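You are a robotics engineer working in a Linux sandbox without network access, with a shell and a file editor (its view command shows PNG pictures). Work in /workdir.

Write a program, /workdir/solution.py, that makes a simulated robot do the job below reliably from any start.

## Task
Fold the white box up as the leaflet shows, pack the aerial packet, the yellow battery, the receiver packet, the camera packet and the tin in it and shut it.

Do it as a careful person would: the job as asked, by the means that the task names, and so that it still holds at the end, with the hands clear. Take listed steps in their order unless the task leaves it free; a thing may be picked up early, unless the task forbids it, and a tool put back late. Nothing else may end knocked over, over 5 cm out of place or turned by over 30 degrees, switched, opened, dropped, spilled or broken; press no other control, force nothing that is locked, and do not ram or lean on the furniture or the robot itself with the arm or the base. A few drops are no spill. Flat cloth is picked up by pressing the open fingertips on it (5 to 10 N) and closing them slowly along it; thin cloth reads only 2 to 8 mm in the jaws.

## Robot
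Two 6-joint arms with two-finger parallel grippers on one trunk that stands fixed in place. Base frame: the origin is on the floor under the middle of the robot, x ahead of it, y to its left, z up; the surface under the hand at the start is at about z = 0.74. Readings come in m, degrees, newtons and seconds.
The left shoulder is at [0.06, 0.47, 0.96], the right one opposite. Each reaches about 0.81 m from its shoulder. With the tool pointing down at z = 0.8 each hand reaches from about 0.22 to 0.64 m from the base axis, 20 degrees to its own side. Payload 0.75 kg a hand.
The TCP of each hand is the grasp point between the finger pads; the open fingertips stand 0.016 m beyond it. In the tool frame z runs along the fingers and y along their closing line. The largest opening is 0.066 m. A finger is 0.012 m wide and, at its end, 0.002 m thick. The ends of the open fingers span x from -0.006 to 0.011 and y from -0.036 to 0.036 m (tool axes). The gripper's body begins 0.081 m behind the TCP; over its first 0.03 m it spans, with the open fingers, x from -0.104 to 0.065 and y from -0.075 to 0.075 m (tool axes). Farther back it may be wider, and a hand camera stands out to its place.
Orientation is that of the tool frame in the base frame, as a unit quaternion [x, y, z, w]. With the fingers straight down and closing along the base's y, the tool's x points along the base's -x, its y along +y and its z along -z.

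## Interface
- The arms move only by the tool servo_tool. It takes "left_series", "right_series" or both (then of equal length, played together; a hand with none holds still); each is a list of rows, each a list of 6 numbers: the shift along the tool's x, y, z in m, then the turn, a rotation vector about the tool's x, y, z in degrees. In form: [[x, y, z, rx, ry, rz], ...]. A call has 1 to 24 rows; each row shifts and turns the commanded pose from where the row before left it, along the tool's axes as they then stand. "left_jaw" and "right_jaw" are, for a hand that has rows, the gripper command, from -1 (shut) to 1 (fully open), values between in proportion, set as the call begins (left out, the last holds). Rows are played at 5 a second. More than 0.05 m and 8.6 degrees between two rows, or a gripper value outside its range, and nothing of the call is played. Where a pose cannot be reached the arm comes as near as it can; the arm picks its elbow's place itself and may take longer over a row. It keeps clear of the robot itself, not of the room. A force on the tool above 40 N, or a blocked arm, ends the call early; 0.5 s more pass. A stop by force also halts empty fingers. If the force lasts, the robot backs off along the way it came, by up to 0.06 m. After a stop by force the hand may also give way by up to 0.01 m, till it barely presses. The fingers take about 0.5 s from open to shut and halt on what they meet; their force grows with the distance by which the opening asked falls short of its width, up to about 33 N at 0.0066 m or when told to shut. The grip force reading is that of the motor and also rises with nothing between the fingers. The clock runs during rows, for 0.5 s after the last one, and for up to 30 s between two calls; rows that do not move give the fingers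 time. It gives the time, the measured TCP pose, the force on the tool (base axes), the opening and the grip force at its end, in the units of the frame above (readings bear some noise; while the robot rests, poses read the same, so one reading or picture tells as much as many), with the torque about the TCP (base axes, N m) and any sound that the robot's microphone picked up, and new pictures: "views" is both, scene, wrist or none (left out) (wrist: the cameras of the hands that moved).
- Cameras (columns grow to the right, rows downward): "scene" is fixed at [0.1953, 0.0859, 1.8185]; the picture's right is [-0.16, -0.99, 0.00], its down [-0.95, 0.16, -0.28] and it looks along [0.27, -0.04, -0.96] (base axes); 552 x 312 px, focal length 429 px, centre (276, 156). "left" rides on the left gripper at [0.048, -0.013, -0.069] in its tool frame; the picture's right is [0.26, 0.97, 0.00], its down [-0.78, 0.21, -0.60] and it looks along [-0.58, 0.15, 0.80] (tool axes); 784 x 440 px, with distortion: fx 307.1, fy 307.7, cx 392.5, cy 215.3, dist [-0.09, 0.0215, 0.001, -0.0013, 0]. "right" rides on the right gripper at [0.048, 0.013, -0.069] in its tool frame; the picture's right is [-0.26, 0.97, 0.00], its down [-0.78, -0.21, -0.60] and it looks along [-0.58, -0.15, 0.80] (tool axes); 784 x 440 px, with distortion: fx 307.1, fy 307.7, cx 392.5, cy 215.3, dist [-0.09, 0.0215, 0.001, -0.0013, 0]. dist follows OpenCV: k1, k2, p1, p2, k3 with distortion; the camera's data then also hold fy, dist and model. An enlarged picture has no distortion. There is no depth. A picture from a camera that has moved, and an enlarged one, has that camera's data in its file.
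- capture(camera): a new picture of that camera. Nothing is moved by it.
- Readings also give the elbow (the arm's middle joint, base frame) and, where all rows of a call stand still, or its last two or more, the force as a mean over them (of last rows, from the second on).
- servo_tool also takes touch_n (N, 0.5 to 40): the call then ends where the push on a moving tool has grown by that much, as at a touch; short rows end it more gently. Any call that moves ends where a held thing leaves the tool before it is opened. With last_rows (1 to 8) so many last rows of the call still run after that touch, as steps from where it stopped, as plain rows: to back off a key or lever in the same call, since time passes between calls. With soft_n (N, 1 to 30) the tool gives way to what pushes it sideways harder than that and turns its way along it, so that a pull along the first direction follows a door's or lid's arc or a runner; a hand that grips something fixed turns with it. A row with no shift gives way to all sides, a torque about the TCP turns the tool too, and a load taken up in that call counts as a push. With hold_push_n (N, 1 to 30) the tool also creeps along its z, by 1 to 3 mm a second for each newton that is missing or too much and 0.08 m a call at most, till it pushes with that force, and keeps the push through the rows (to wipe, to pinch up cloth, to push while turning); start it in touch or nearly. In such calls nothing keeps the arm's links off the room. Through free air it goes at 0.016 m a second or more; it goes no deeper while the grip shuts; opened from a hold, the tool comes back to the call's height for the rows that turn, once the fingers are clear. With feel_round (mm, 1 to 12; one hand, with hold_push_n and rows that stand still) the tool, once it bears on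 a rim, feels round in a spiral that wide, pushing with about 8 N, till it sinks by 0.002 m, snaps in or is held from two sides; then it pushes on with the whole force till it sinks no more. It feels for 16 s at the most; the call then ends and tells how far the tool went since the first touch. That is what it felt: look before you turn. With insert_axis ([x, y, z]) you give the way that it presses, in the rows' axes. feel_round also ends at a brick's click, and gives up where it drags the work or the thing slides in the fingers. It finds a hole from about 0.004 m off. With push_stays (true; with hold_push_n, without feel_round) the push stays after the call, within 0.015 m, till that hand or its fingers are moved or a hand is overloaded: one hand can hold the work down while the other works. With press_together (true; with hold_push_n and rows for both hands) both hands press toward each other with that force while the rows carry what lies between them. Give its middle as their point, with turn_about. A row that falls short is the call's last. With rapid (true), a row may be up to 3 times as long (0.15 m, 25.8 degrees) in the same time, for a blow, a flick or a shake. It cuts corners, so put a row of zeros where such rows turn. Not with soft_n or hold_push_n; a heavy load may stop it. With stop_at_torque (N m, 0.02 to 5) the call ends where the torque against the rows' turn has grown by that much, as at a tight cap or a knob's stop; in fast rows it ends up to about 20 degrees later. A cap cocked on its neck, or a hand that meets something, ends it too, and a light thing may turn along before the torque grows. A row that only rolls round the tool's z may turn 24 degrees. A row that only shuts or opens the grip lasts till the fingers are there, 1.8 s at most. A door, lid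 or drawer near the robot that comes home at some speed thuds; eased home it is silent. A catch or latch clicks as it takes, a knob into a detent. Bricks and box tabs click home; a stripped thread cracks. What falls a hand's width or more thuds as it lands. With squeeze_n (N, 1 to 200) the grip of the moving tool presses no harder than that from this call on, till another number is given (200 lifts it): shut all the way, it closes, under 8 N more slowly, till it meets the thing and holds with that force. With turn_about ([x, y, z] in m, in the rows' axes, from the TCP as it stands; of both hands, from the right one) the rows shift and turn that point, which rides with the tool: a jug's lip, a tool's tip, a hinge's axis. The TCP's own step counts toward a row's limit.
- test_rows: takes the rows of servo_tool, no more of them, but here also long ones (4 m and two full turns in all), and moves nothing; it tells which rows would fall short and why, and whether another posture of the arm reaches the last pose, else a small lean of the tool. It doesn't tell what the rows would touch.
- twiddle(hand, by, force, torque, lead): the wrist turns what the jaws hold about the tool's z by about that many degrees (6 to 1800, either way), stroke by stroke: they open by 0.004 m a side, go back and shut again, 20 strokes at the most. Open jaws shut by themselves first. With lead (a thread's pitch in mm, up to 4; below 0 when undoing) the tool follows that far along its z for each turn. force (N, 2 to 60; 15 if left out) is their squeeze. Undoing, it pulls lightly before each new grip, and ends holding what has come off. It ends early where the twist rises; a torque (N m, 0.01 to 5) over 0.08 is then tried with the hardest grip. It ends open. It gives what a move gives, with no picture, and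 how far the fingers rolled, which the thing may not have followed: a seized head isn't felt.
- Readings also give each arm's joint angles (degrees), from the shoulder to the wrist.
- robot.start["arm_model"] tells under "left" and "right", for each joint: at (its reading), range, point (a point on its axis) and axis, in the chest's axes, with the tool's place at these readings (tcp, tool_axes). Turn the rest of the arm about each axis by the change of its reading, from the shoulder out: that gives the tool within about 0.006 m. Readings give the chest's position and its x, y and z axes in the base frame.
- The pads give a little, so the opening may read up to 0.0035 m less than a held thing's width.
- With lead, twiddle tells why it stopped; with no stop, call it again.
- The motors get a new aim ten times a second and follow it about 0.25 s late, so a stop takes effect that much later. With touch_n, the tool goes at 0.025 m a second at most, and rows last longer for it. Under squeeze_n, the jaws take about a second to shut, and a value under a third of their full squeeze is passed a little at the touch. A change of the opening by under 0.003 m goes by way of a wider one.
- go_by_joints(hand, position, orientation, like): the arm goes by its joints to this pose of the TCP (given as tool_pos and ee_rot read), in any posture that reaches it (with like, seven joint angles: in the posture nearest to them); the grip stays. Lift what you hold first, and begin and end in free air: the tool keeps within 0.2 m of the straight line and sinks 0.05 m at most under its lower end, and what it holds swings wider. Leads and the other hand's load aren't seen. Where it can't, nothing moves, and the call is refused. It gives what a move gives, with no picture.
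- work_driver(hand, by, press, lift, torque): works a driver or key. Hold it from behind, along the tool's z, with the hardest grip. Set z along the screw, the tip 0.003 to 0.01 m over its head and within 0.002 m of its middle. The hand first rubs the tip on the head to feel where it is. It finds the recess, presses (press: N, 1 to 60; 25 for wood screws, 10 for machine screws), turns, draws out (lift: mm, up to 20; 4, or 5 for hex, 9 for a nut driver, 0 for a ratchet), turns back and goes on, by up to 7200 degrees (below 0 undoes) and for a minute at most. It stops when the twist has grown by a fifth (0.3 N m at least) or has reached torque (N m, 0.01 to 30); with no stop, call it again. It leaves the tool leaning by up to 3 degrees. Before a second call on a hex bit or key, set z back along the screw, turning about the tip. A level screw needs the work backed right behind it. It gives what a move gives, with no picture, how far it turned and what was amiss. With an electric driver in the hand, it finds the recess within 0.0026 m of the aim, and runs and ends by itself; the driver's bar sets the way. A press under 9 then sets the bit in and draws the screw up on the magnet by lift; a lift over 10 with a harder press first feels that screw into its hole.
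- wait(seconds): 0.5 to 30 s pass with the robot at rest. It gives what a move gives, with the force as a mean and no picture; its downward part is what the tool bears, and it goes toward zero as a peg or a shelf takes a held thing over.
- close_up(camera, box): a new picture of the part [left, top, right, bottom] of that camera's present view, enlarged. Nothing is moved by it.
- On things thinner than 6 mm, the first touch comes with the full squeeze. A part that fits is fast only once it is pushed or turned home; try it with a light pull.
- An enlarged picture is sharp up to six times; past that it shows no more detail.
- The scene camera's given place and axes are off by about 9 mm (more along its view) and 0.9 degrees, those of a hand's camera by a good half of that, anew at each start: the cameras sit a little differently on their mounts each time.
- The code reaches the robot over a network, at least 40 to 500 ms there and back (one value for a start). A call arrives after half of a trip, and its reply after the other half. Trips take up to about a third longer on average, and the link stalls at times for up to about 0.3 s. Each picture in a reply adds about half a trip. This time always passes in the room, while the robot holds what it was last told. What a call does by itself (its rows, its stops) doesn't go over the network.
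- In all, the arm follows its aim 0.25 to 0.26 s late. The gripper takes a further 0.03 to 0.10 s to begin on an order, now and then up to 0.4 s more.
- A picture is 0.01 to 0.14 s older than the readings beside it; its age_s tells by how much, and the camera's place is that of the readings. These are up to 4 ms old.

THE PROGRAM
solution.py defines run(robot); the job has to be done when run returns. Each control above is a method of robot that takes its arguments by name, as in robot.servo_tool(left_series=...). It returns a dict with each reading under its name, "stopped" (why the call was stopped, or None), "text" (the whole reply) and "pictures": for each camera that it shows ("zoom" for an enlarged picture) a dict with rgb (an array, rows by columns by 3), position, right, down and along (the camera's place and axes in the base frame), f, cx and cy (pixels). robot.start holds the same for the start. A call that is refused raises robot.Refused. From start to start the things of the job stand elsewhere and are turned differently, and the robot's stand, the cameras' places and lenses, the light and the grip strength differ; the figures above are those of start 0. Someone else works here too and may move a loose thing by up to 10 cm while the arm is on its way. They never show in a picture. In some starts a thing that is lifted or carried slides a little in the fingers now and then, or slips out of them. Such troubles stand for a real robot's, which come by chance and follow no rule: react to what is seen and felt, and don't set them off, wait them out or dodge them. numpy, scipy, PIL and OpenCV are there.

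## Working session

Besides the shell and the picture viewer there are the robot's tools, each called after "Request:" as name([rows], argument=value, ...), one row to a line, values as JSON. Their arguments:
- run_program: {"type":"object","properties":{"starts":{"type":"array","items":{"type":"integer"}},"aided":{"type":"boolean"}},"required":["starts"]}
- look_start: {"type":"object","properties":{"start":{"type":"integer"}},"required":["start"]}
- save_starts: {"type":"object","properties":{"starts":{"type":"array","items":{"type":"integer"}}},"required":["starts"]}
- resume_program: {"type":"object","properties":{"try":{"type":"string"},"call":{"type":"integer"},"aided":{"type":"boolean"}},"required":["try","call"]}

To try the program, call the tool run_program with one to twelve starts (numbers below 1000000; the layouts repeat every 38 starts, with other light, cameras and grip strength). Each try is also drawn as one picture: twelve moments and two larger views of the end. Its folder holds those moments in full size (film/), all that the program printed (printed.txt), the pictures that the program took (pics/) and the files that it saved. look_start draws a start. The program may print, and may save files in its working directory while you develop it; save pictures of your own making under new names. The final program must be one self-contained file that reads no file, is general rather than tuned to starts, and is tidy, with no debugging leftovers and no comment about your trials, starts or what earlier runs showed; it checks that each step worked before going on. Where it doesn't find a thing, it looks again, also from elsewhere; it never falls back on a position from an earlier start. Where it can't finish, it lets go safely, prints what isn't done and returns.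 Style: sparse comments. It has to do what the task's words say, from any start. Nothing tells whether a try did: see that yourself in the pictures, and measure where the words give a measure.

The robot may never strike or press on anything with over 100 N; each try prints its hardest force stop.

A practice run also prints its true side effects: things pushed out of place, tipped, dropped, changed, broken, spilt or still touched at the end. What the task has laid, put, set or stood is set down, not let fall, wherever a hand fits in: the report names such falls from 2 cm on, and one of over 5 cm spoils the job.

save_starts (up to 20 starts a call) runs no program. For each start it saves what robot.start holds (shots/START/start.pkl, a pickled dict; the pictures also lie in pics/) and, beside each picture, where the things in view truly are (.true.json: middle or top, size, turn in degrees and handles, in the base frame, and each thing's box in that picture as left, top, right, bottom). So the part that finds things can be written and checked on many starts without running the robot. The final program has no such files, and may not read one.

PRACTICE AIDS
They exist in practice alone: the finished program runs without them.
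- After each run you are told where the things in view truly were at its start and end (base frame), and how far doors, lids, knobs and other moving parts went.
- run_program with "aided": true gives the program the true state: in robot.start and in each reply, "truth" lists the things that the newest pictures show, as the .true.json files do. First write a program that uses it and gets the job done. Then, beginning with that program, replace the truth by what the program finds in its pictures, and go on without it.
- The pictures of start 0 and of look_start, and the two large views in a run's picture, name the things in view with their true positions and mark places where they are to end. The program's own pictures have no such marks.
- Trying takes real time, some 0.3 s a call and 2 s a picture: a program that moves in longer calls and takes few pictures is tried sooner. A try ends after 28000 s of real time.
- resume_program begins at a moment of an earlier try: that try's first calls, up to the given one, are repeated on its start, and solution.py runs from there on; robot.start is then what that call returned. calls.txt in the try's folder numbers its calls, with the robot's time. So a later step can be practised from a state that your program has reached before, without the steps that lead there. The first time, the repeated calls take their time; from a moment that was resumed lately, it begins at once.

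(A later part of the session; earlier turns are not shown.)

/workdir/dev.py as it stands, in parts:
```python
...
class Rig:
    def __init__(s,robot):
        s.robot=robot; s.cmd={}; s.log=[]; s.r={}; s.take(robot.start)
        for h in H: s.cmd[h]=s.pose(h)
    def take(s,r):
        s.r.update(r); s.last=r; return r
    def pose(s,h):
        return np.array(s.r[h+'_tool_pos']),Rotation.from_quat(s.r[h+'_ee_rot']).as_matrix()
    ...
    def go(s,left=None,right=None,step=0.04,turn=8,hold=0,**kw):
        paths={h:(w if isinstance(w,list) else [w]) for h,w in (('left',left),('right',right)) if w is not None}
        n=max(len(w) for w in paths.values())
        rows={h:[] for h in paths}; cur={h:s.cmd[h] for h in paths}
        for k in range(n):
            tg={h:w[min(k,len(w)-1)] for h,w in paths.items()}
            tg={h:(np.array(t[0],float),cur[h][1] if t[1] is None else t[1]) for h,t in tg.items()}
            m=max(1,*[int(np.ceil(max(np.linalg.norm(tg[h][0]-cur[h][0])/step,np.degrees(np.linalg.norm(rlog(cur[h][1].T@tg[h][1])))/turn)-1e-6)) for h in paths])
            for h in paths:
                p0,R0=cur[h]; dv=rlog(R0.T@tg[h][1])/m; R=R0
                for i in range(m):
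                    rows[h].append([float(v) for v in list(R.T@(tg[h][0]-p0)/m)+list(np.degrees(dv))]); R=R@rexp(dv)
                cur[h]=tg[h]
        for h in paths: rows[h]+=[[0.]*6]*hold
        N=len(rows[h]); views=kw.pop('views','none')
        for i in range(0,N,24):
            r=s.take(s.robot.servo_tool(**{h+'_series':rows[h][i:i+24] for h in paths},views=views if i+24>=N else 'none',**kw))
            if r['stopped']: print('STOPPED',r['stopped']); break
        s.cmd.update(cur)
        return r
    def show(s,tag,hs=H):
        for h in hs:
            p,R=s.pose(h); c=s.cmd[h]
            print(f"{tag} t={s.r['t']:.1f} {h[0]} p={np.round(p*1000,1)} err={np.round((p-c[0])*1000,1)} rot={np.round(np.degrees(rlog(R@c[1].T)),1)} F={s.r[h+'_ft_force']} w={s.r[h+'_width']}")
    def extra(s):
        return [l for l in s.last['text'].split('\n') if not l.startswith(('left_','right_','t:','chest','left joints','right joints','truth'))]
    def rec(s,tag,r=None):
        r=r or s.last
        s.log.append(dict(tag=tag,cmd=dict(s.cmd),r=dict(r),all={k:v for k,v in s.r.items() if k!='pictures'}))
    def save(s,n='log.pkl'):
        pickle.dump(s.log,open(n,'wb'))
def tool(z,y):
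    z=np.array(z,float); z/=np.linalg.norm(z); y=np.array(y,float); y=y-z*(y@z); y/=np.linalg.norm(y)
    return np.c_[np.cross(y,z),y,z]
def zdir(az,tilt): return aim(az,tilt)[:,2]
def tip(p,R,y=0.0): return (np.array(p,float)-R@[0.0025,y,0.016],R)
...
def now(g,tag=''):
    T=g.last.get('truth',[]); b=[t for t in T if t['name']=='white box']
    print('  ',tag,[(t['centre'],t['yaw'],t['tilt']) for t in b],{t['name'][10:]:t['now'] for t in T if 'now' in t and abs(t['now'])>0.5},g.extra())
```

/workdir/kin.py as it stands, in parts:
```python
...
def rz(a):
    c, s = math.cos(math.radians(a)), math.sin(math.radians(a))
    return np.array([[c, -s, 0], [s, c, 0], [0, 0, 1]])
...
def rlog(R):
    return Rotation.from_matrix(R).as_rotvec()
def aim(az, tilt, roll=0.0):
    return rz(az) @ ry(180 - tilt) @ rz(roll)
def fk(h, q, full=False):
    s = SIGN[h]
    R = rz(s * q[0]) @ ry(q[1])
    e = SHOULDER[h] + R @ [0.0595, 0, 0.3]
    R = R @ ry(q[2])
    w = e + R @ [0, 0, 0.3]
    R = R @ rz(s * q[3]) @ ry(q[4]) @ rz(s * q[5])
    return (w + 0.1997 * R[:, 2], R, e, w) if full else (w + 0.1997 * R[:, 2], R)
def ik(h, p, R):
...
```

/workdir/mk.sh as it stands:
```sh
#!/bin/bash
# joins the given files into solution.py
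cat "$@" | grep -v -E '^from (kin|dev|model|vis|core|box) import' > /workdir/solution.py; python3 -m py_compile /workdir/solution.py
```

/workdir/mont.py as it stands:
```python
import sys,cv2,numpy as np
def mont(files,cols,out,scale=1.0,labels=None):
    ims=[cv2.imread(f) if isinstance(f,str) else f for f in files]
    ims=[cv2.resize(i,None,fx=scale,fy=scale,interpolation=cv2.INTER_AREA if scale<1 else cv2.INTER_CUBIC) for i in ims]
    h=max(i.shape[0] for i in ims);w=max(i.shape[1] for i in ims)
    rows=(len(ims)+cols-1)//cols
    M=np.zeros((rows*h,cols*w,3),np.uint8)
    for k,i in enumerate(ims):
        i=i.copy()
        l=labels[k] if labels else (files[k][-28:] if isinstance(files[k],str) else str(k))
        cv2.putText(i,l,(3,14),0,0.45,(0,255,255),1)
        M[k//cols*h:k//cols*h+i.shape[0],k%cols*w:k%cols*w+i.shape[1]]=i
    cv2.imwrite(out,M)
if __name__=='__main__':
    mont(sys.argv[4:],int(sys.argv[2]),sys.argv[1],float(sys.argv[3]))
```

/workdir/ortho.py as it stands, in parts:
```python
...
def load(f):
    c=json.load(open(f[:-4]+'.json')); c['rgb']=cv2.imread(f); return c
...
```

Request:
run_program(starts=[0], aided=true)

```text
start 0: the program ran to its end; ended at 29 s after 14 calls; force stops 0; side effects: spares box is still touched; picture: runs/006_start0/film.png
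truly, at the start (base frame, m): white box middle [0.462, -0.034, 0.741], turned -1.0 degrees; aerial packet middle [0.364, 0.449, 0.751], turned 26.0 degrees; white box inside top [0.463, -0.032, 0.743], turned -1.0 degrees; yellow battery middle [0.47, -0.42, 0.75], turned 4.0 degrees; receiver packet middle [0.505, 0.443, 0.75], turned 167.0 degrees; camera packet middle [0.335, 0.306, 0.751], turned -78.0 degrees; tin middle [0.592, -0.32, 0.751], turned -103.0 degrees; white box lid flap middle [0.466, 0.268, 0.741], turned to 0.0 degrees (shut 90.0, open 0.0); white box lid middle [0.465, 0.172, 0.741], turned to 0.0 degrees (shut 90.0, open 0.0); white box left front ear middle [0.336, -0.14, 0.741], turned to -0.0 degrees (shut 90.0, open 0.0); white box left side middle [0.337, -0.032, 0.741], turned to 0.0 degrees (shut 90.0, open 0.0); white box left lid wing middle [0.35, 0.177, 0.741], turned to 0.0 degrees (shut 90.0, open 0.0); white box right lid wing middle [0.581, 0.174, 0.741], turned to 0.0 degrees (shut 90.0, open 0.0); white box front wall middle [0.461, -0.14, 0.741], turned to -0.0 degrees (shut 90.0, open 0.0); white box wall top middle [0.461, -0.167, 0.741], turned to -0.0 degrees (shut 90.0, open 0.0); white box inner wall middle [0.46, -0.194, 0.741], turned to -0.0 degrees (shut 90.0, open 0.0)
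truly, at the end (base frame, m): white box middle [0.471, -0.044, 0.741], turned -1.0 degrees; aerial packet middle [0.364, 0.449, 0.751], turned 26.0 degrees; white box inside top [0.471, -0.042, 0.743], turned -1.0 degrees; yellow battery middle [0.47, -0.42, 0.75], turned 4.0 degrees; receiver packet middle [0.505, 0.443, 0.75], turned 167.0 degrees; camera packet middle [0.335, 0.306, 0.751], turned -78.0 degrees; tin middle [0.592, -0.32, 0.751], turned -103.0 degrees; white box left side middle [0.345, -0.043, 0.742], turned to 0.2 degrees (shut 90.0, open 0.0); white box back wall middle [0.472, 0.062, 0.742], turned to 0.1 degrees (shut 90.0, open 0.0); white box left back ear middle [0.346, 0.063, 0.742], turned to 0.2 degrees (shut 90.0, open 0.0); white box left front ear middle [0.344, -0.15, 0.742], turned to -0.0 degrees (shut 90.0, open 0.0); white box front wall middle [0.47, -0.15, 0.742], turned to 0.2 degrees (shut 90.0, open 0.0); white box wall top middle [0.469, -0.177, 0.742], turned to -0.0 degrees (shut 90.0, open 0.0); white box right side middle [0.596, -0.045, 0.742], turned to 0.2 degrees (shut 90.0, open 0.0); white box lid middle [0.473, 0.162, 0.742], turned to -0.1 degrees (shut 90.0, open 0.0); white box right back ear middle [0.597, 0.06, 0.742], turned to 0.2 degrees (shut 90.0, open 0.0)
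truly, parts that move: white box lid flap turns from 90 (shut) to 0 (open) degrees: 0 at the start, 0 to 0 on the way, 0 at the end; white box lid turns from 90 (shut) to 0 (open) degrees: 0 at the start, -0.1 to 0 on the way, -0.1 at the end; white box left front ear turns from 90 (shut) to 0 (open) degrees: -0 at the start, -0 to -0 on the way, -0 at the end; white box left side turns from 90 (shut) to 0 (open) degrees: 0 at the start, 0 to 0.2 on the way, 0.2 at the end; white box left lid wing turns from 90 (shut) to 0 (open) degrees: 0 at the start, 0 to 0 on the way, 0 at the end; white box right lid wing turns from 90 (shut) to 0 (open) degrees: 0 at the start, 0 to 0 on the way, 0 at the end; white box front wall turns from 90 (shut) to 0 (open) degrees: -0 at the start, -0 to 0.2 on the way, 0.2 at the end; white box wall top turns from 90 (shut) to 0 (open) degrees: -0 at the start, -0 to -0 on the way, -0 at the end
0.9 -0.6] F=[1.1, 1.0, 1.6] w=0.0
    [([0.462, -0.034, 0.741], -1.0, 0)] {} []
down t=5.9 l p=[427.9 -11.3 763.7] err=[ 7.3 -4.7 24.2] rot=[-1.1 -1.9 -0.1] F=[-7.6, 8.3, 17.2] w=0.0656
down t=5.9 r p=[289.2 -54.9 758.1] err=[1.1 1.7 9.8] rot=[ 0.5 -0.2  0.1] F=[-5.9, -10.6, 13.7] w=0.0
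    [([0.469, -0.042, 0.741], -1.0, 0)] {} []
slide t=7.9 r p=[290.9 -53.3 757.9] err=[-7.2  3.5  9.6] rot=[ 0.6 -0.2  0.9] F=[-12.8, -12.8, 16.9] w=0.0
    [([0.469, -0.043, 0.741], -1.0, 0)] {} []
slide t=9.3 r p=[296.1 -50.4 758. ] err=[-10.    6.5   9.7] rot=[ 0.6 -0.2  1.1] F=[-14.6, -9.7, 16.4] w=0.0
    [([0.47, -0.043, 0.741], -1.0, 0)] {} []
slide t=10.7 r p=[303.5 -49.  757.9] err=[-10.6   8.    9.6] rot=[ 0.7 -0.1  1.2] F=[-15.7, -9.1, 17.6] w=0.0
    [([0.47, -0.043, 0.741], -1.0, 0)] {} []
    [([0.47, -0.043, 0.741], -1.0, 0)] {} []
arc10 t=13.6 l p=[428.6 -12.2 763.9] err=[ 8.  -5.6 24.4] rot=[-1.4 -2.1 -0.2] F=[-5.0, 6.3, 16.9] w=0.0655
arc10 t=13.6 r p=[312.3 -55.  757.4] err=[-2.9  2.  -3.8] rot=[-0.5 -0.1  0.4] F=[0.3, 2.7, -2.1] w=0.0
    [([0.47, -0.043, 0.741], -1.0, 0)] {} []
arc20 t=15.1 l p=[428.7 -12.3 763.9] err=[ 8.1 -5.7 24.4] rot=[-1.4 -2.1 -0.2] F=[-4.3, 5.9, 16.4] w=0.0656
arc20 t=15.1 r p=[316.4 -59.5 758.8] err=[-0.6 -2.5 -9.2] rot=[-1.1  0.  -0.1] F=[0.2, 1.8, -3.0] w=0.0
    [([0.47, -0.043, 0.741], -1.0, 0)] {} []
arc35 t=16.7 l p=[428.9 -12.4 763.8] err=[ 8.3 -5.8 24.3] rot=[-1.4 -2.1 -0.2] F=[-4.5, 4.9, 16.3] w=0.0656
arc35 t=16.7 r p=[319.5 -62.3 766.3] err=[ -2.3  -5.2 -10.9] rot=[-1.5  0.3  0. ] F=[0.6, 0.7, -1.7] w=0.0
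    [([0.47, -0.044, 0.741], -1.0, 0)] {} []
arc50 t=18.2 l p=[429.  -12.5 763.8] err=[ 8.4 -5.9 24.3] rot=[-1.4 -2.1 -0.2] F=[-3.8, 4.6, 16.3] w=0.0656
arc50 t=18.2 r p=[325.9 -62.4 772.4] err=[ -2.9  -5.2 -12.5] rot=[-1.5  0.4  0. ] F=[0.4, 1.0, -0.9] w=0.0
    [([0.47, -0.044, 0.741], -1.0, 0)] {} []
arc70 t=20.3 l p=[429.  -12.6 763.8] err=[ 8.4 -6.  24.3] rot=[-1.5 -2.2 -0.2] F=[-4.7, 4.9, 15.0] w=0.0656
arc70 t=20.3 r p=[337.2 -62.  779.1] err=[ -3.7  -4.7 -12.8] rot=[-1.6  0.5  0.1] F=[0.3, 0.8, -1.5] w=0.0
    [([0.47, -0.044, 0.741], -1.0, 0)] {} []
arc90 t=21.9 l p=[429.1 -12.7 763.8] err=[ 8.5 -6.1 24.3] rot=[-1.5 -2.2 -0.2] F=[-4.5, 5.6, 15.8] w=0.0656
arc90 t=21.9 r p=[350.9 -61.3 785.5] err=[-3.6 -3.8 -8.8] rot=[-1.2  0.5 -0. ] F=[-0.6, -0.9, -1.2] w=0.0
    [([0.471, -0.044, 0.741], -1.0, 0)] {} []
   released [([0.471, -0.044, 0.741], -1.0, 0)] {} []
   later [([0.471, -0.044, 0.741], -1.0, 0)] {} []
```

```bash
cd /workdir; python3 - <<'E'
s=open('dev.py').read()
s=s.replace("        s.cmd.update(cur)\n","        s.cmd.update(cur); s.calls.append(dict(cmd=dict(s.cmd),r={k:v for k,v in s.r.items() if k not in ('pictures','text')})); pickle.dump(s.calls,open('calls.pkl','wb'))\n")
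s=s.replace("s.log=[];","s.log=[]; s.calls=[];")
s+='''
def boxpose(g):
    T={t['name']:t for t in g.r['truth']}; b=T['white box']
    return np.array([b['centre'][0],b['centre'][1],0.74]),b['yaw']
'''
open('dev.py','w').write(s)
E
cat > e2.py <<'E'
def run(robot):
    g=Rig(robot)
    C=np.array([0.4622,-0.034,0.74]); Rb=rz(-0.75)
    B=lambda x,y,z: C+Rb@np.array([x,y,z])/1000
    RL=aim(-75,35,0)
    RR=tool(zdir(50,35),[-1,0,0])
    g.go(left=tip(B(-40,20,60),RL),right=tip(B(-168,-20,60),RR),left_jaw=1,right_jaw=-1,hold=1)
    g.go(left=tip(B(-40,20,-15),RL),right=tip(B(-168,-20,-1),RR),step=0.01,hold=1); g.show('down'); now(g)
    C,_=boxpose(g)
    for x in (-152,-146,-140,-134):
        g.go(right=tip(B(x,-20,-1),RR),step=0.003); g.show('slide',['right']); now(g)
    g.go(right=g.cmd['right'],views='wrist'); now(g)
    for a in (10,20,35,50,70,90):
        r=34
        g.go(right=tip(B(-101.5-r*np.cos(np.radians(a)),-20,5+r*np.sin(np.radians(a))),RR),step=0.004,views='wrist' if a in (20,50,90) else 'none'); g.show('arc%d'%a,['right']); now(g)
    g.go(right=tip(B(-165,-20,40),RR),step=0.01,views='scene'); now(g,'released')
    g.go(right=g.cmd['right'],hold=15,views='wrist'); now(g,'later')
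E
./mk.sh kin.py dev.py e2.py
```

```text
(no output)
```

Request:
run_program(starts=[0], aided=true)

```text
start 0: the program ran to its end; ended at 30 s after 15 calls; force stops 0; side effects: spares box is still touched; picture: runs/007_start0/film.png
truly, at the start (base frame, m): white box middle [0.462, -0.034, 0.741], turned -1.0 degrees; aerial packet middle [0.364, 0.449, 0.751], turned 26.0 degrees; white box inside top [0.463, -0.032, 0.743], turned -1.0 degrees; yellow battery middle [0.47, -0.42, 0.75], turned 4.0 degrees; receiver packet middle [0.505, 0.443, 0.75], turned 167.0 degrees; camera packet middle [0.335, 0.306, 0.751], turned -78.0 degrees; tin middle [0.592, -0.32, 0.751], turned -103.0 degrees; white box lid flap middle [0.466, 0.268, 0.741], turned to 0.0 degrees (shut 90.0, open 0.0); white box lid middle [0.465, 0.172, 0.741], turned to 0.0 degrees (shut 90.0, open 0.0); white box left front ear middle [0.336, -0.14, 0.741], turned to -0.0 degrees (shut 90.0, open 0.0); white box left side middle [0.337, -0.032, 0.741], turned to 0.0 degrees (shut 90.0, open 0.0); white box left lid wing middle [0.35, 0.177, 0.741], turned to 0.0 degrees (shut 90.0, open 0.0); white box right lid wing middle [0.581, 0.174, 0.741], turned to 0.0 degrees (shut 90.0, open 0.0); white box front wall middle [0.461, -0.14, 0.741], turned to -0.0 degrees (shut 90.0, open 0.0); white box wall top middle [0.461, -0.167, 0.741], turned to -0.0 degrees (shut 90.0, open 0.0); white box inner wall middle [0.46, -0.194, 0.741], turned to -0.0 degrees (shut 90.0, open 0.0)
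truly, at the end (base frame, m): white box middle [0.474, -0.043, 0.741], turned 0.0 degrees; aerial packet middle [0.364, 0.449, 0.751], turned 26.0 degrees; white box inside top [0.474, -0.041, 0.743], turned 0.0 degrees; yellow battery middle [0.47, -0.42, 0.75], turned 4.0 degrees; receiver packet middle [0.505, 0.443, 0.75], turned 167.0 degrees; camera packet middle [0.335, 0.306, 0.751], turned -78.0 degrees; tin middle [0.592, -0.32, 0.751], turned -103.0 degrees; white box left side middle [0.348, -0.042, 0.742], turned to 0.1 degrees (shut 90.0, open 0.0); white box back wall middle [0.474, 0.063, 0.741], turned to 0.1 degrees (shut 90.0, open 0.0); white box left front ear middle [0.348, -0.15, 0.742], turned to -0.0 degrees (shut 90.0, open 0.0); white box left back ear middle [0.349, 0.063, 0.742], turned to 0.1 degrees (shut 90.0, open 0.0); white box front wall middle [0.474, -0.148, 0.742], turned to 0.2 degrees (shut 90.0, open 0.0); white box wall top middle [0.474, -0.176, 0.742], turned to 0.0 degrees (shut 90.0, open 0.0); white box right side middle [0.6, -0.043, 0.742], turned to 0.1 degrees (shut 90.0, open 0.0); white box lid middle [0.474, 0.164, 0.742], turned to -0.0 degrees (shut 90.0, open 0.0); white box right back ear middle [0.6, 0.062, 0.742], turned to 0.1 degrees (shut 90.0, open 0.0)
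truly, parts that move: white box lid flap turns from 90 (shut) to 0 (open) degrees: 0 at the start, 0 to 0 on the way, 0 at the end; white box lid turns from 90 (shut) to 0 (open) degrees: 0 at the start, -0.1 to 0 on the way, -0 at the end; white box left front ear turns from 90 (shut) to 0 (open) degrees: -0 at the start, -0 to -0 on the way, -0 at the end; white box left side turns from 90 (shut) to 0 (open) degrees: 0 at the start, 0 to 0.2 on the way, 0.1 at the end; white box left lid wing turns from 90 (shut) to 0 (open) degrees: 0 at the start, 0 to 0 on the way, 0 at the end; white box right lid wing turns from 90 (shut) to 0 (open) degrees: 0 at the start, 0 to 0 on the way, 0 at the end; white box front wall turns from 90 (shut) to 0 (open) degrees: -0 at the start, -0 to 0.2 on the way, 0.2 at the end; white box wall top turns from 90 (shut) to 0 (open) degrees: -0 at the start, -0 to -0 on the way, 0 at the end
down t=5.9 l p=[428.  -11.5 763.8] err=[ 7.4 -4.9 24.3] rot=[-1.2 -2.  -0.1] F=[-7.3, 8.2, 17.3] w=0.0656
down t=5.9 r p=[288.4 -56.1 759.5] err=[0.3 0.5 6.2] rot=[ 0.3 -0.1  0.1] F=[-0.8, -1.6, 3.1] w=0.0
    [([0.469, -0.042, 0.741], -1.0, 0)] {} []
slide t=8.6 r p=[310.7 -64.6 759.6] err=[-0.2  0.2  6.3] rot=[ 0.3 -0.5  0.1] F=[-2.9, -2.3, 2.3] w=0.0
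    [([0.47, -0.043, 0.741], -1.0, 0)] {} []
slide t=9.9 r p=[316.  -64.1 759. ] err=[-0.9  0.8  5.7] rot=[ 0.2 -0.4  0.2] F=[-2.8, -2.0, 2.9] w=0.0
    [([0.47, -0.043, 0.741], -1.0, 0)] {} []
slide t=11.1 r p=[316.5 -63.2 758. ] err=[-6.4  1.8  4.7] rot=[ 0.1 -0.1  0.6] F=[-8.0, -5.0, 5.2] w=0.0
    [([0.47, -0.043, 0.741], -1.0, 0)] {} []
slide t=12.3 r p=[318.6 -62.1 757.8] err=[-10.3   3.    4.5] rot=[0.1 0.4 1. ] F=[-9.9, -5.8, 5.4] w=0.0
    [([0.472, -0.043, 0.741], 0.0, 0)] {} []
    [([0.473, -0.043, 0.741], 0.0, 0)] {} []
arc10 t=15.0 r p=[320.3 -64.  757.3] err=[-7.6  1.1 -7.9] rot=[-0.9  0.4  1. ] F=[-3.9, 3.3, -0.9] w=0.0
    [([0.474, -0.042, 0.741], 0.0, 0)] {} []
arc20 t=16.2 r p=[323.6 -66.6 760.8] err=[ -5.8  -1.5 -10.1] rot=[-1.1  0.7  0.5] F=[1.1, 1.6, -2.5] w=0.0
    [([0.474, -0.042, 0.741], 0.0, 0)] {} []
arc35 t=17.9 r p=[330.  -70.2 768.3] err=[ -3.5  -5.1 -10.5] rot=[-1.4  0.3  0. ] F=[-0.1, 1.6, -1.8] w=0.0
    [([0.474, -0.043, 0.741], 0.0, 0)] {} []
arc50 t=19.5 r p=[335.7 -71.2 774. ] err=[ -3.8  -6.  -11.3] rot=[-1.6  0.4  0. ] F=[0.3, 0.2, -2.1] w=0.0
    [([0.474, -0.043, 0.741], 0.0, 0)] {} []
arc70 t=21.1 r p=[344.1 -70.3 780.4] err=[ -5.6  -5.  -10.8] rot=[-1.6  0.7  0.2] F=[0.8, 0.7, -2.0] w=0.0
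    [([0.474, -0.043, 0.741], 0.0, 0)] {} []
arc90 t=22.7 r p=[357.4 -68.5 787.4] err=[-3.9 -3.  -5.9] rot=[-0.8  0.6  0.1] F=[-0.3, -1.4, -0.7] w=0.0
    [([0.474, -0.043, 0.741], 0.0, 0)] {} []
   released [([0.474, -0.043, 0.741], 0.0, 0)] {} []
   later [([0.474, -0.043, 0.741], 0.0, 0)] {} []
```

```bash
cd /workdir; cat >> kin.py <<'E'
def jac(h, q):
    p, R = fk(h, q)
    J = np.zeros((6, 6))
    for i in range(6):
        d = np.array(q, float); d[i] += 0.01
        p1, R1 = fk(h, d)
        J[:, i] = np.r_[p1 - p, rlog(R1 @ R.T)] / math.radians(0.01)
    return J
E
cat > a2.py <<'E'
import pickle,sys
from kin import *
np.set_printoptions(precision=2,suppress=True,linewidth=170)
X=[];Y=[]
for f in sys.argv[1:]:
  for e in pickle.load(open(f,'rb')):
    for h in ('left','right'):
        r=e['r']; p=np.array(r[h+'_tool_pos']); R=Rotation.from_quat(r[h+'_ee_rot']).as_matrix()
        q=ik(h,p,R); qc=ik(h,*e['cmd'][h])
        if q is None or qc is None: continue
        tau=jac(h,q).T@np.r_[r[h+'_ft_force'],r[h+'_moment']]
        X.append(np.radians(q-qc));Y.append(tau)
        if h=='right' and len(sys.argv)==2: print(h,q-qc,tau,q-np.delete(r[h+'_joint angles'],2))
X=np.array(X);Y=np.array(Y)
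for i in range(6):
    k=np.polyfit(X[:,i],Y[:,i],1); print(i,k,np.std(Y[:,i]-np.polyval(k,X[:,i])),np.degrees(np.std(X[:,i])))
E
python3 a2.py runs/007_start0/calls.pkl; ls runs/007_start0/pics | grep png | tr '\n' ' '; python3 - <<'E'
import cv2,glob
from mont import mont
fs=sorted(glob.glob('/workdir/runs/007_start0/pics/*right.png'))[1:3]
mont([cv2.imread(f)[60:260,240:560] for f in fs],2,'/workdir/v/a.png',2.2)
E
```

```text
right [-0.15 -0.83 -0.32 -1.31  0.59  1.41] [-0.3  -0.85 -0.93 -0.09  0.1  -0.02] [-0.02  0.01 -0.    0.12 -0.14 -0.09]
right [-0.06 -0.99  0.21  2.12 -0.33 -2.26] [-0.03 -1.01  0.04  0.05 -0.02  0.05] [-0.03 -0.04  0.02 -0.53  0.01  0.61]
right [ 0.14 -1.01  0.48  0.96  0.23 -1.06] [ 0.51 -0.5   0.74  0.06 -0.19  0.04] [-0.04  0.04  0.05 -1.54  0.08  1.51]
right [ 0.23 -0.9   0.29  2.82  0.01 -2.91] [ 0.54 -0.84  0.47  0.02 -0.12  0.01] [ 0.03  0.02 -0.12  0.69 -0.12 -0.64]
right [ 0.84 -0.96  0.64  2.51  0.02 -2.31] [ 1.92 -0.81  2.12  0.02 -0.94 -0.01] [0.13 0.06 0.02 0.07 0.11 0.06]
right [ 1.11 -1.07  0.79  1.39 -0.43 -1.12] [ 2.45 -0.49  2.85  0.1  -1.39  0.06] [ 0.    0.05  0.05 -1.9   0.08  1.91]
right [ 1.09 -0.99  0.58  3.54 -0.42 -3.18] [ 2.87 -1.05  2.31  0.06 -1.4   0.05] [ 0.08  0.03 -0.06  0.25  0.09 -0.14]
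right [ 0.82  0.93 -0.03  0.66 -0.05 -0.88] [ 2.42  0.19 -0.19 -0.06 -0.83 -0.02] [ 0.04  0.05  0.03 -1.58 -0.01  1.64]
right [ 0.47  1.15  0.01  1.68 -0.09 -1.72] [ 0.04  0.8  -0.16 -0.05 -0.05 -0.04] [-0.02  0.02 -0.01  0.42 -0.07 -0.39]
right [ 0.23  1.03  0.43 -1.34  0.47  1.23] [ 0.44  0.62 -0.05 -0.04 -0.11 -0.04] [ 0.   -0.03  0.01 -1.62  0.02  1.69]
right [ 0.21  1.03  0.52 -1.79  0.52  1.65] [-0.12  0.95  0.45  0.02  0.15  0.01] [ 0.01  0.01 -0.01 -0.81  0.08  0.86]
right [ 0.37  0.88  0.56 -1.19  0.44  1.15] [-0.12  0.83  0.19 -0.02  0.1  -0.03] [-0.01 -0.01 -0.08  0.87  0.05 -0.81]
right [ 0.19  0.36  0.47  0.44  0.16 -0.41] [-0.26  0.48  0.64 -0.01  0.2  -0.01] [-0.03  0.04  0.02 -0.19 -0.11  0.35]
right [-0.16  0.77 -0.35  2.67  0.03 -2.69] [-0.4   1.1  -0.56 -0.01 -0.1   0.02] [-0.01  0.02  0.04 -0.81  0.08  0.96]
right [-0.1   0.64 -0.2   2.74  0.12 -2.9 ] [ 0.14  0.36 -1.12  0.   -0.27  0.06] [ 0.06 -0.02 -0.02 -0.54  0.08  0.66]
0 [124.41   0.  ] 0.4073571574810483 0.4054454975742789
1 [169.48  -0.78] 1.7744219246338515 1.2519659920357447
2 [258.02  -1.17] 0.822505505126964 0.4195342666858908
3 [-0.4   0.04] 0.06973472770394862 1.685642584156597
4 [54.14 -0.25] 0.37826883711081283 0.3434090346651535
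5 [-2.24 -0.09] 0.08526615870868089 1.4155350568703515
000_left.png 000_right.png 000_scene.png 009_right.png 011_right.png 014_right.png 016_right.png 018_scene.png 019_right.png 
```

View /workdir/v/a.png

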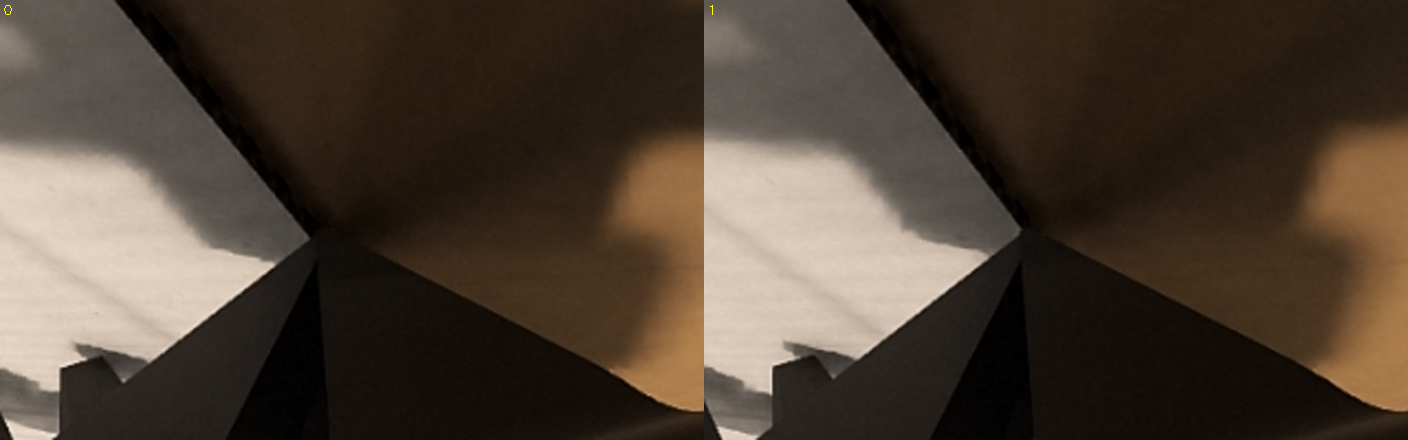

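```bash
cd /workdir; cat >> dev.py <<'E'
def jump(g,h,pose):
    r=g.take(g.robot.go_by_joints(hand=h,position=[float(v) for v in pose[0]],orientation=[float(v) for v in Rotation.from_matrix(pose[1]).as_quat()]))
    g.cmd[h]=pose; return r
E
cat > e3.py <<'E'
def run(robot):
    g=Rig(robot)
    jump(g,'left',([0.35,0.35,0.95],aim(-20,0))); g.show('j'); print(g.extra())
    jump(g,'right',([0.35,-0.3,0.95],aim(20,0))); g.show('j')
    for p,R in [([0.37,-0.24,0.74],aim(60,15,0)),([0.29,-0.02,0.74],aim(100,25,90)),([0.52,-0.26,0.74],aim(80,35,-70))]:
        p=np.array(p); print(ik('right',*tip(p,R)))
        g.go(right=tip(p+[0,0,0.08],R),right_jaw=-1)
        g.go(right=tip(p+[0,0,0.015],R),step=0.02,views='wrist'); g.rec('free'); g.show('free',['right'])
        for d in [(0,0,0),(0,0,-4),(0,0,-8),(0,0,-12),(0,0,-18),(6,0,-18),(-6,0,-18),(0,0,-18),(0,6,-18),(0,-6,-18),(0,0,-18),(0,0,-12),(0,0,-6),(0,0,0),(0,0,6),(0,0,12),(0,0,18)]:
            v=d in((0,0,-18),(0,0,-4),(0,0,18))
            g.go(right=tip(p+np.array(d)/1000,R),step=0.004,hold=2,views='wrist' if v else 'none'); g.show(str(d),['right'])
            if v: g.rec(str(d))
        g.go(right=tip(p+[0,0,0.08],R))
    g.save()
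E
./mk.sh kin.py dev.py e3.py
```

```text
(no output)
```

Request:
run_program(starts=[0])

```text
start 0: the program ran to its end; ended at 107 s after 62 calls; force stops 2, the hardest at 43 N; side effects: none; picture: runs/008_start0/film.png
truly, at the start (base frame, m): white box middle [0.462, -0.034, 0.741], turned -1.0 degrees; aerial packet middle [0.364, 0.449, 0.751], turned 26.0 degrees; white box inside top [0.463, -0.032, 0.743], turned -1.0 degrees; yellow battery middle [0.47, -0.42, 0.75], turned 4.0 degrees; receiver packet middle [0.505, 0.443, 0.75], turned 167.0 degrees; camera packet middle [0.335, 0.306, 0.751], turned -78.0 degrees; tin middle [0.592, -0.32, 0.751], turned -103.0 degrees; white box lid flap middle [0.466, 0.268, 0.741], turned to 0.0 degrees (shut 90.0, open 0.0); white box lid middle [0.465, 0.172, 0.741], turned to 0.0 degrees (shut 90.0, open 0.0); white box left front ear middle [0.336, -0.14, 0.741], turned to -0.0 degrees (shut 90.0, open 0.0); white box left side middle [0.337, -0.032, 0.741], turned to 0.0 degrees (shut 90.0, open 0.0); white box left lid wing middle [0.35, 0.177, 0.741], turned to 0.0 degrees (shut 90.0, open 0.0); white box right lid wing middle [0.581, 0.174, 0.741], turned to 0.0 degrees (shut 90.0, open 0.0); white box front wall middle [0.461, -0.14, 0.741], turned to -0.0 degrees (shut 90.0, open 0.0); white box wall top middle [0.461, -0.167, 0.741], turned to -0.0 degrees (shut 90.0, open 0.0); white box inner wall middle [0.46, -0.194, 0.741], turned to -0.0 degrees (shut 90.0, open 0.0)
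truly, at the end (base frame, m): white box middle [0.462, -0.034, 0.741], turned -1.0 degrees; aerial packet middle [0.364, 0.449, 0.751], turned 26.0 degrees; white box inside top [0.463, -0.032, 0.743], turned -1.0 degrees; yellow battery middle [0.47, -0.42, 0.75], turned 4.0 degrees; receiver packet middle [0.505, 0.443, 0.75], turned 167.0 degrees; camera packet middle [0.335, 0.306, 0.751], turned -78.0 degrees; tin middle [0.592, -0.32, 0.751], turned -103.0 degrees; white box inner wall middle [0.46, -0.194, 0.741], turned to -0.0 degrees (shut 90.0, open 0.0); white box wall top middle [0.461, -0.167, 0.741], turned to -0.0 degrees (shut 90.0, open 0.0); white box front wall middle [0.461, -0.14, 0.741], turned to -0.0 degrees (shut 90.0, open 0.0); white box right front ear middle [0.587, -0.143, 0.741], turned to -0.0 degrees (shut 90.0, open 0.0); white box lid flap middle [0.466, 0.268, 0.741], turned to 0.0 degrees (shut 90.0, open 0.0); white box left front ear middle [0.336, -0.14, 0.741], turned to -0.0 degrees (shut 90.0, open 0.0); white box left lid wing middle [0.35, 0.177, 0.741], turned to 0.0 degrees (shut 90.0, open 0.0); white box right side middle [0.588, -0.036, 0.741], turned to 0.0 degrees (shut 90.0, open 0.0); white box lid middle [0.465, 0.172, 0.741], turned to 0.0 degrees (shut 90.0, open 0.0)
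truly, parts that move: white box lid flap turns from 90 (shut) to 0 (open) degrees: 0 at the start, 0 to 0 on the way, 0 at the end; white box lid turns from 90 (shut) to 0 (open) degrees: 0 at the start, 0 to 0 on the way, 0 at the end; white box left front ear turns from 90 (shut) to 0 (open) degrees: -0 at the start, -0 to -0 on the way, -0 at the end; white box left side turns from 90 (shut) to 0 (open) degrees: 0 at the start, 0 to 0 on the way, 0 at the end; white box left lid wing turns from 90 (shut) to 0 (open) degrees: 0 at the start, 0 to 0 on the way, 0 at the end; white box right lid wing turns from 90 (shut) to 0 (open) degrees: 0 at the start, 0 to 0 on the way, 0 at the end; white box front wall turns from 90 (shut) to 0 (open) degrees: -0 at the start, -0 to -0 on the way, -0 at the end; white box wall top turns from 90 (shut) to 0 (open) degrees: -0 at the start, -0 to -0 on the way, -0 at the end
65.7 r p=[284.6 -33.5 760.8] err=[-9.  -7.3  6.3] rot=[-1.1  0.9  0.2] F=[1.0, 0.4, -2.7] w=0.0
(0, 0, 6) t=67.3 r p=[284.9 -33.5 766.4] err=[-8.7 -7.3  5.9] rot=[-1.1  0.9  0.2] F=[0.3, 1.1, -3.5] w=0.0
(0, 0, 12) t=68.9 r p=[285.  -32.9 772.1] err=[-8.6 -6.7  5.6] rot=[-1.   1.   0.1] F=[-0.1, 1.6, -2.3] w=0.0
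(0, 0, 18) t=70.5 r p=[284.8 -32.9 778. ] err=[-8.8 -6.7  5.5] rot=[-1.1  0.9  0.3] F=[0.1, 0.4, -4.0] w=0.0
[ 11.5612  42.3794  96.0158  54.0896  41.1948 179.6532]
free t=78.0 r p=[ 510.8 -266.9  790.8] err=[-5.4  1.  22.2] rot=[0.5 0.7 0.1] F=[-1.7, -0.4, 1.6] w=0.0
(0, 0, 0) t=79.2 r p=[ 511.  -266.7  790.6] err=[-5.2  1.2 37. ] rot=[0.5 0.7 0.1] F=[-2.5, -0.3, 1.2] w=0.0
(0, 0, -4) t=80.6 r p=[ 509.4 -266.1  786.7] err=[-6.8  1.8 37.1] rot=[0.3 1.2 0.1] F=[-4.1, -0.8, 2.6] w=0.0
(0, 0, -8) t=82.2 r p=[ 510.5 -266.1  782. ] err=[-5.7  1.8 36.4] rot=[0.1 1.2 0.2] F=[-2.2, -1.3, 1.3] w=0.0
(0, 0, -12) t=83.7 r p=[ 510.5 -266.   778.8] err=[-5.7  1.9 37.2] rot=[0.2 1.4 0.2] F=[-3.6, -1.4, 1.1] w=0.0
(0, 0, -18) t=84.9 r p=[ 512.  -266.1  776.2] err=[-4.2  1.8 40.6] rot=[-0.2  1.4  0.1] F=[-3.9, -0.8, 1.7] w=0.0
(6, 0, -18) t=86.7 r p=[ 518.2 -265.   775.4] err=[-4.   2.9 39.8] rot=[-0.2  1.4  0.1] F=[-3.7, -1.7, 1.7] w=0.0
(-6, 0, -18) t=88.5 r p=[ 505.2 -265.7  765.6] err=[-5.   2.2 30. ] rot=[-0.6  2.6  0.1] F=[3.1, 0.1, -1.3] w=0.0
(0, 0, -18) t=90.2 r p=[ 508.8 -265.3  767.7] err=[-7.4  2.6 32.1] rot=[-0.6  2.2  0.1] F=[-2.8, -0.1, 0.0] w=0.0
(0, 6, -18) t=92.0 r p=[ 508.6 -260.4  769.5] err=[-7.6  1.5 33.9] rot=[-0.4  2.1  0.2] F=[-2.3, -1.0, 0.0] w=0.0
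(0, -6, -18) t=93.8 r p=[ 511.5 -269.8  769.4] err=[-4.7  4.1 33.8] rot=[-0.6  1.8  0.2] F=[-0.6, 0.4, -1.3] w=0.0
(0, 0, -18) t=95.4 r p=[ 510.1 -266.2  769.4] err=[-6.1  1.7 33.8] rot=[-0.5  2.1  0.2] F=[-1.1, -0.3, 0.6] w=0.0
(0, 0, -12) t=97.2 r p=[ 509.4 -266.2  769.3] err=[-6.8  1.7 27.7] rot=[-0.5  2.5 -0.1] F=[1.2, -0.1, -1.6] w=0.0
(0, 0, -6) t=98.8 r p=[ 508.4 -265.9  771. ] err=[-7.8  2.  23.4] rot=[-0.5  3.  -0. ] F=[1.7, 1.1, -3.3] w=0.0
(0, 0, 0) t=100.5 r p=[ 508.4 -265.6  777.4] err=[-7.8  2.3 23.8] rot=[-0.4  2.9  0.1] F=[3.2, 1.2, -3.0] w=0.0
(0, 0, 6) t=102.1 r p=[ 508.6 -265.7  783.1] err=[-7.6  2.2 23.5] rot=[-0.5  2.9  0.1] F=[2.7, -0.4, -3.9] w=0.0
(0, 0, 12) t=103.8 r p=[ 508.7 -265.8  789. ] err=[-7.5  2.1 23.4] rot=[-0.5  2.8  0.2] F=[3.0, 0.6, -3.3] w=0.0
(0, 0, 18) t=105.4 r p=[ 508.6 -265.8  795.1] err=[-7.6  2.1 23.5] rot=[-0.5  3.1  0.1] F=[1.3, -0.4, -3.5] w=0.0
```

```bash
cd /workdir; head -42 runs/008_start0/printed.txt | cut -c1-330 | sed 's/ w=.*//'
```

```text
j t=1.6 l p=[349.4 348.7 940.3] err=[-0.6 -1.3 -9.7] rot=[0.6 1.6 0.2] F=[4.7, -1.6, 0.9]
j t=1.6 r p=[ 341.8  -92.2 1009.8] err=[ 0.  -0.1  0.1] rot=[-0.1 -0.   0. ] F=[-1.2, -1.7, -0.8]
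[]
j t=3.5 l p=[349.  349.2 940. ] err=[ -1.   -0.8 -10. ] rot=[0.6 1.6 0.2] F=[3.5, -1.5, 0.1]
j t=3.5 r p=[ 348.5 -299.1  940.2] err=[-1.5  0.9 -9.8] rot=[-1.   1.7 -0.1] F=[2.3, 2.2, -0.2]
[ 32.9673  25.3598 123.4404  21.2064  18.9775 -46.3855]
free t=7.2 r p=[ 367.6 -241.5  770.7] err=[-1.5 -0.  -0.4] rot=[-0.1  0.2  0.3] F=[1.2, 0.7, 1.7]
(0, 0, 0) t=9.3 r p=[ 367.5 -241.9  756.8] err=[-1.6 -0.4  0.7] rot=[-0.1  0.2  0.3] F=[-2.9, -2.6, 12.2]
(0, 0, -4) t=10.7 r p=[ 367.6 -241.9  756.7] err=[-1.5 -0.4  4.6] rot=[0.  0.3 0.4] F=[-8.8, -8.4, 22.7]
STOPPED stopped in row 3 (right hand): the force on the tool passed its limit at 43 N (the readings are from after the stop); the commanded pose is now the measured one
(0, 0, -8) t=12.7 r p=[ 367.9 -241.9  756.8] err=[-1.2 -0.4  8.7] rot=[0.3 0.1 0.1] F=[-6.7, -5.2, 19.9]
(0, 0, -12) t=14.1 r p=[ 367.8 -241.8  756.9] err=[-1.3 -0.3 12.8] rot=[0.5 0.1 0.3] F=[-4.5, -3.2, 7.4]
(0, 0, -18) t=15.8 r p=[ 368.  -241.9  756.7] err=[-1.1 -0.4 18.6] rot=[0.6 0.2 0.3] F=[-12.5, -12.9, 28.2]
STOPPED stopped in row 4 (right hand): the force on the tool passed its limit at 40 N (the readings are from after the stop); the commanded pose is now the measured one
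(6, 0, -18) t=17.4 r p=[ 367.8 -241.8  756.8] err=[-7.3 -0.3 18.7] rot=[0.4 0.5 0.3] F=[-0.9, -1.1, 9.4]
(-6, 0, -18) t=19.3 r p=[ 361.7 -242.4  756.7] err=[-1.4 -0.9 18.6] rot=[ 0.4 -0.1  0.1] F=[6.8, 1.2, 1.5]
(0, 0, -18) t=20.9 r p=[ 360.9 -242.2  757. ] err=[-8.2 -0.7 18.9] rot=[0.6 0.3 0.4] F=[-2.0, -0.8, 0.2]
(0, 6, -18) t=22.7 r p=[ 362.9 -237.6  759.2] err=[-6.2 -2.1 21.1] rot=[1. 0. 0.] F=[-2.9, -1.1, -0.1]
(0, -6, -18) t=24.5 r p=[ 363.2 -246.2  756.7] err=[-5.9  1.3 18.6] rot=[0.9 0.4 0.3] F=[0.5, 0.8, 0.0]
(0, 0, -18) t=26.1 r p=[ 361.3 -243.5  756.9] err=[-7.8 -2.  18.8] rot=[0.8 0.4 0.3] F=[-1.1, -1.5, -0.5]
(0, 0, -12) t=27.9 r p=[ 359.6 -244.4  756.7] err=[-9.5 -2.9 12.6] rot=[0.3 1.  0.1] F=[-0.4, 0.4, -2.6]
(0, 0, -6) t=29.5 r p=[ 359.2 -244.8  760.8] err=[-9.9 -3.3 10.7] rot=[0.3 1.2 0.2] F=[2.1, 0.6, -3.1]
(0, 0, 0) t=31.2 r p=[ 358.7 -244.6  766.4] err=[-10.4  -3.1  10.3] rot=[0.2 1.3 0.2] F=[0.7, 0.3, -2.3]
(0, 0, 6) t=32.8 r p=[ 358.9 -244.4  772.5] err=[-10.2  -2.9  10.4] rot=[0.1 1.3 0.2] F=[1.3, 0.6, -3.6]
(0, 0, 12) t=34.5 r p=[ 359.  -244.2  778.4] err=[-10.1  -2.7  10.3] rot=[0.2 1.3 0.2] F=[0.2, 0.0, -2.7]
(0, 0, 18) t=36.1 r p=[ 358.4 -244.7  784.3] err=[-10.7  -3.2  10.2] rot=[0.1 1.4 0.3] F=[0.9, 0.8, -3.3]
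[55.4551 38.8845 98.4741 37.0723 29.4573 14.9269]
free t=41.5 r p=[288.5 -26.8 795.2] err=[-5.1 -0.6 25.7] rot=[ 0.7 -0.2  0.3] F=[0.5, 0.3, 0.7]
(0, 0, 0) t=43.8 r p=[287.7 -26.9 779.7] err=[-5.9 -0.7 25.2] rot=[ 0.7 -0.1  0.4] F=[0.1, 0.9, 2.4]
(0, 0, -4) t=45.2 r p=[287.8 -26.7 776.1] err=[-5.8 -0.5 25.6] rot=[ 0.7 -0.1  0.3] F=[-0.2, -0.3, 2.0]
(0, 0, -8) t=46.9 r p=[287.7 -27.1 772.1] err=[-5.9 -0.9 25.6] rot=[ 0.7 -0.1  0.4] F=[0.4, -0.2, 2.5]
(0, 0, -12) t=48.4 r p=[287.1 -27.8 766.7] err=[-6.5 -1.6 24.2] rot=[0.4 0.1 0.4] F=[-0.7, -2.3, 1.9]
(0, 0, -18) t=50.0 r p=[286.9 -27.9 760.8] err=[-6.7 -1.7 24.3] rot=[0.5 0.1 0.2] F=[-1.2, -1.1, 2.0]
(6, 0, -18) t=51.7 r p=[292.6 -28.3 759. ] err=[-7.  -2.1 22.5] rot=[0.5 0.  0.1] F=[-2.7, -3.6, 1.5]
(-6, 0, -18) t=53.6 r p=[281.6 -29.3 754. ] err=[-6.  -3.1 17.5] rot=[-0.1  0.3  0.4] F=[2.0, 2.7, 0.2]
(0, 0, -18) t=55.2 r p=[285.1 -30.3 754.6] err=[-8.5 -4.1 18.1] rot=[0.  0.3 0.2] F=[-1.6, -3.1, 1.0]
(0, 6, -18) t=57.0 r p=[288.1 -23.6 759.1] err=[-5.5 -3.4 22.6] rot=[ 0.5 -0.1  0.1] F=[-3.0, -3.0, 1.5]
(0, -6, -18) t=58.8 r p=[285.1 -33.6 752.7] err=[-8.5 -1.4 16.2] rot=[0.  0.6 0.5] F=[1.6, 3.3, 1.4]
(0, 0, -18) t=60.5 r p=[286.8 -31.1 754.4] err=[-6.8 -4.9 17.9] rot=[-0.1  0.3  0.1] F=[-2.2, -2.0, 0.4]
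(0, 0, -12) t=62.4 r p=[285.8 -32.6 754.2] err=[-7.8 -6.4 11.7] rot=[-0.5  0.7  0.1] F=[0.1, -0.9, -1.5]
(0, 0, -6) t=64.0 r p=[284.8 -33.8 753.9] err=[-8.8 -7.6  5.4] rot=[-1.1  0.9  0.2] F=[0.3, 0.4, -3.2]
(0, 0, 0) t=65.7 r p=[284.6 -33.5 760.8] err=[-9.  -7.3  6.3] rot=[-1.1  0.9  0.2] F=[1.0, 0.4, -2.7]
```

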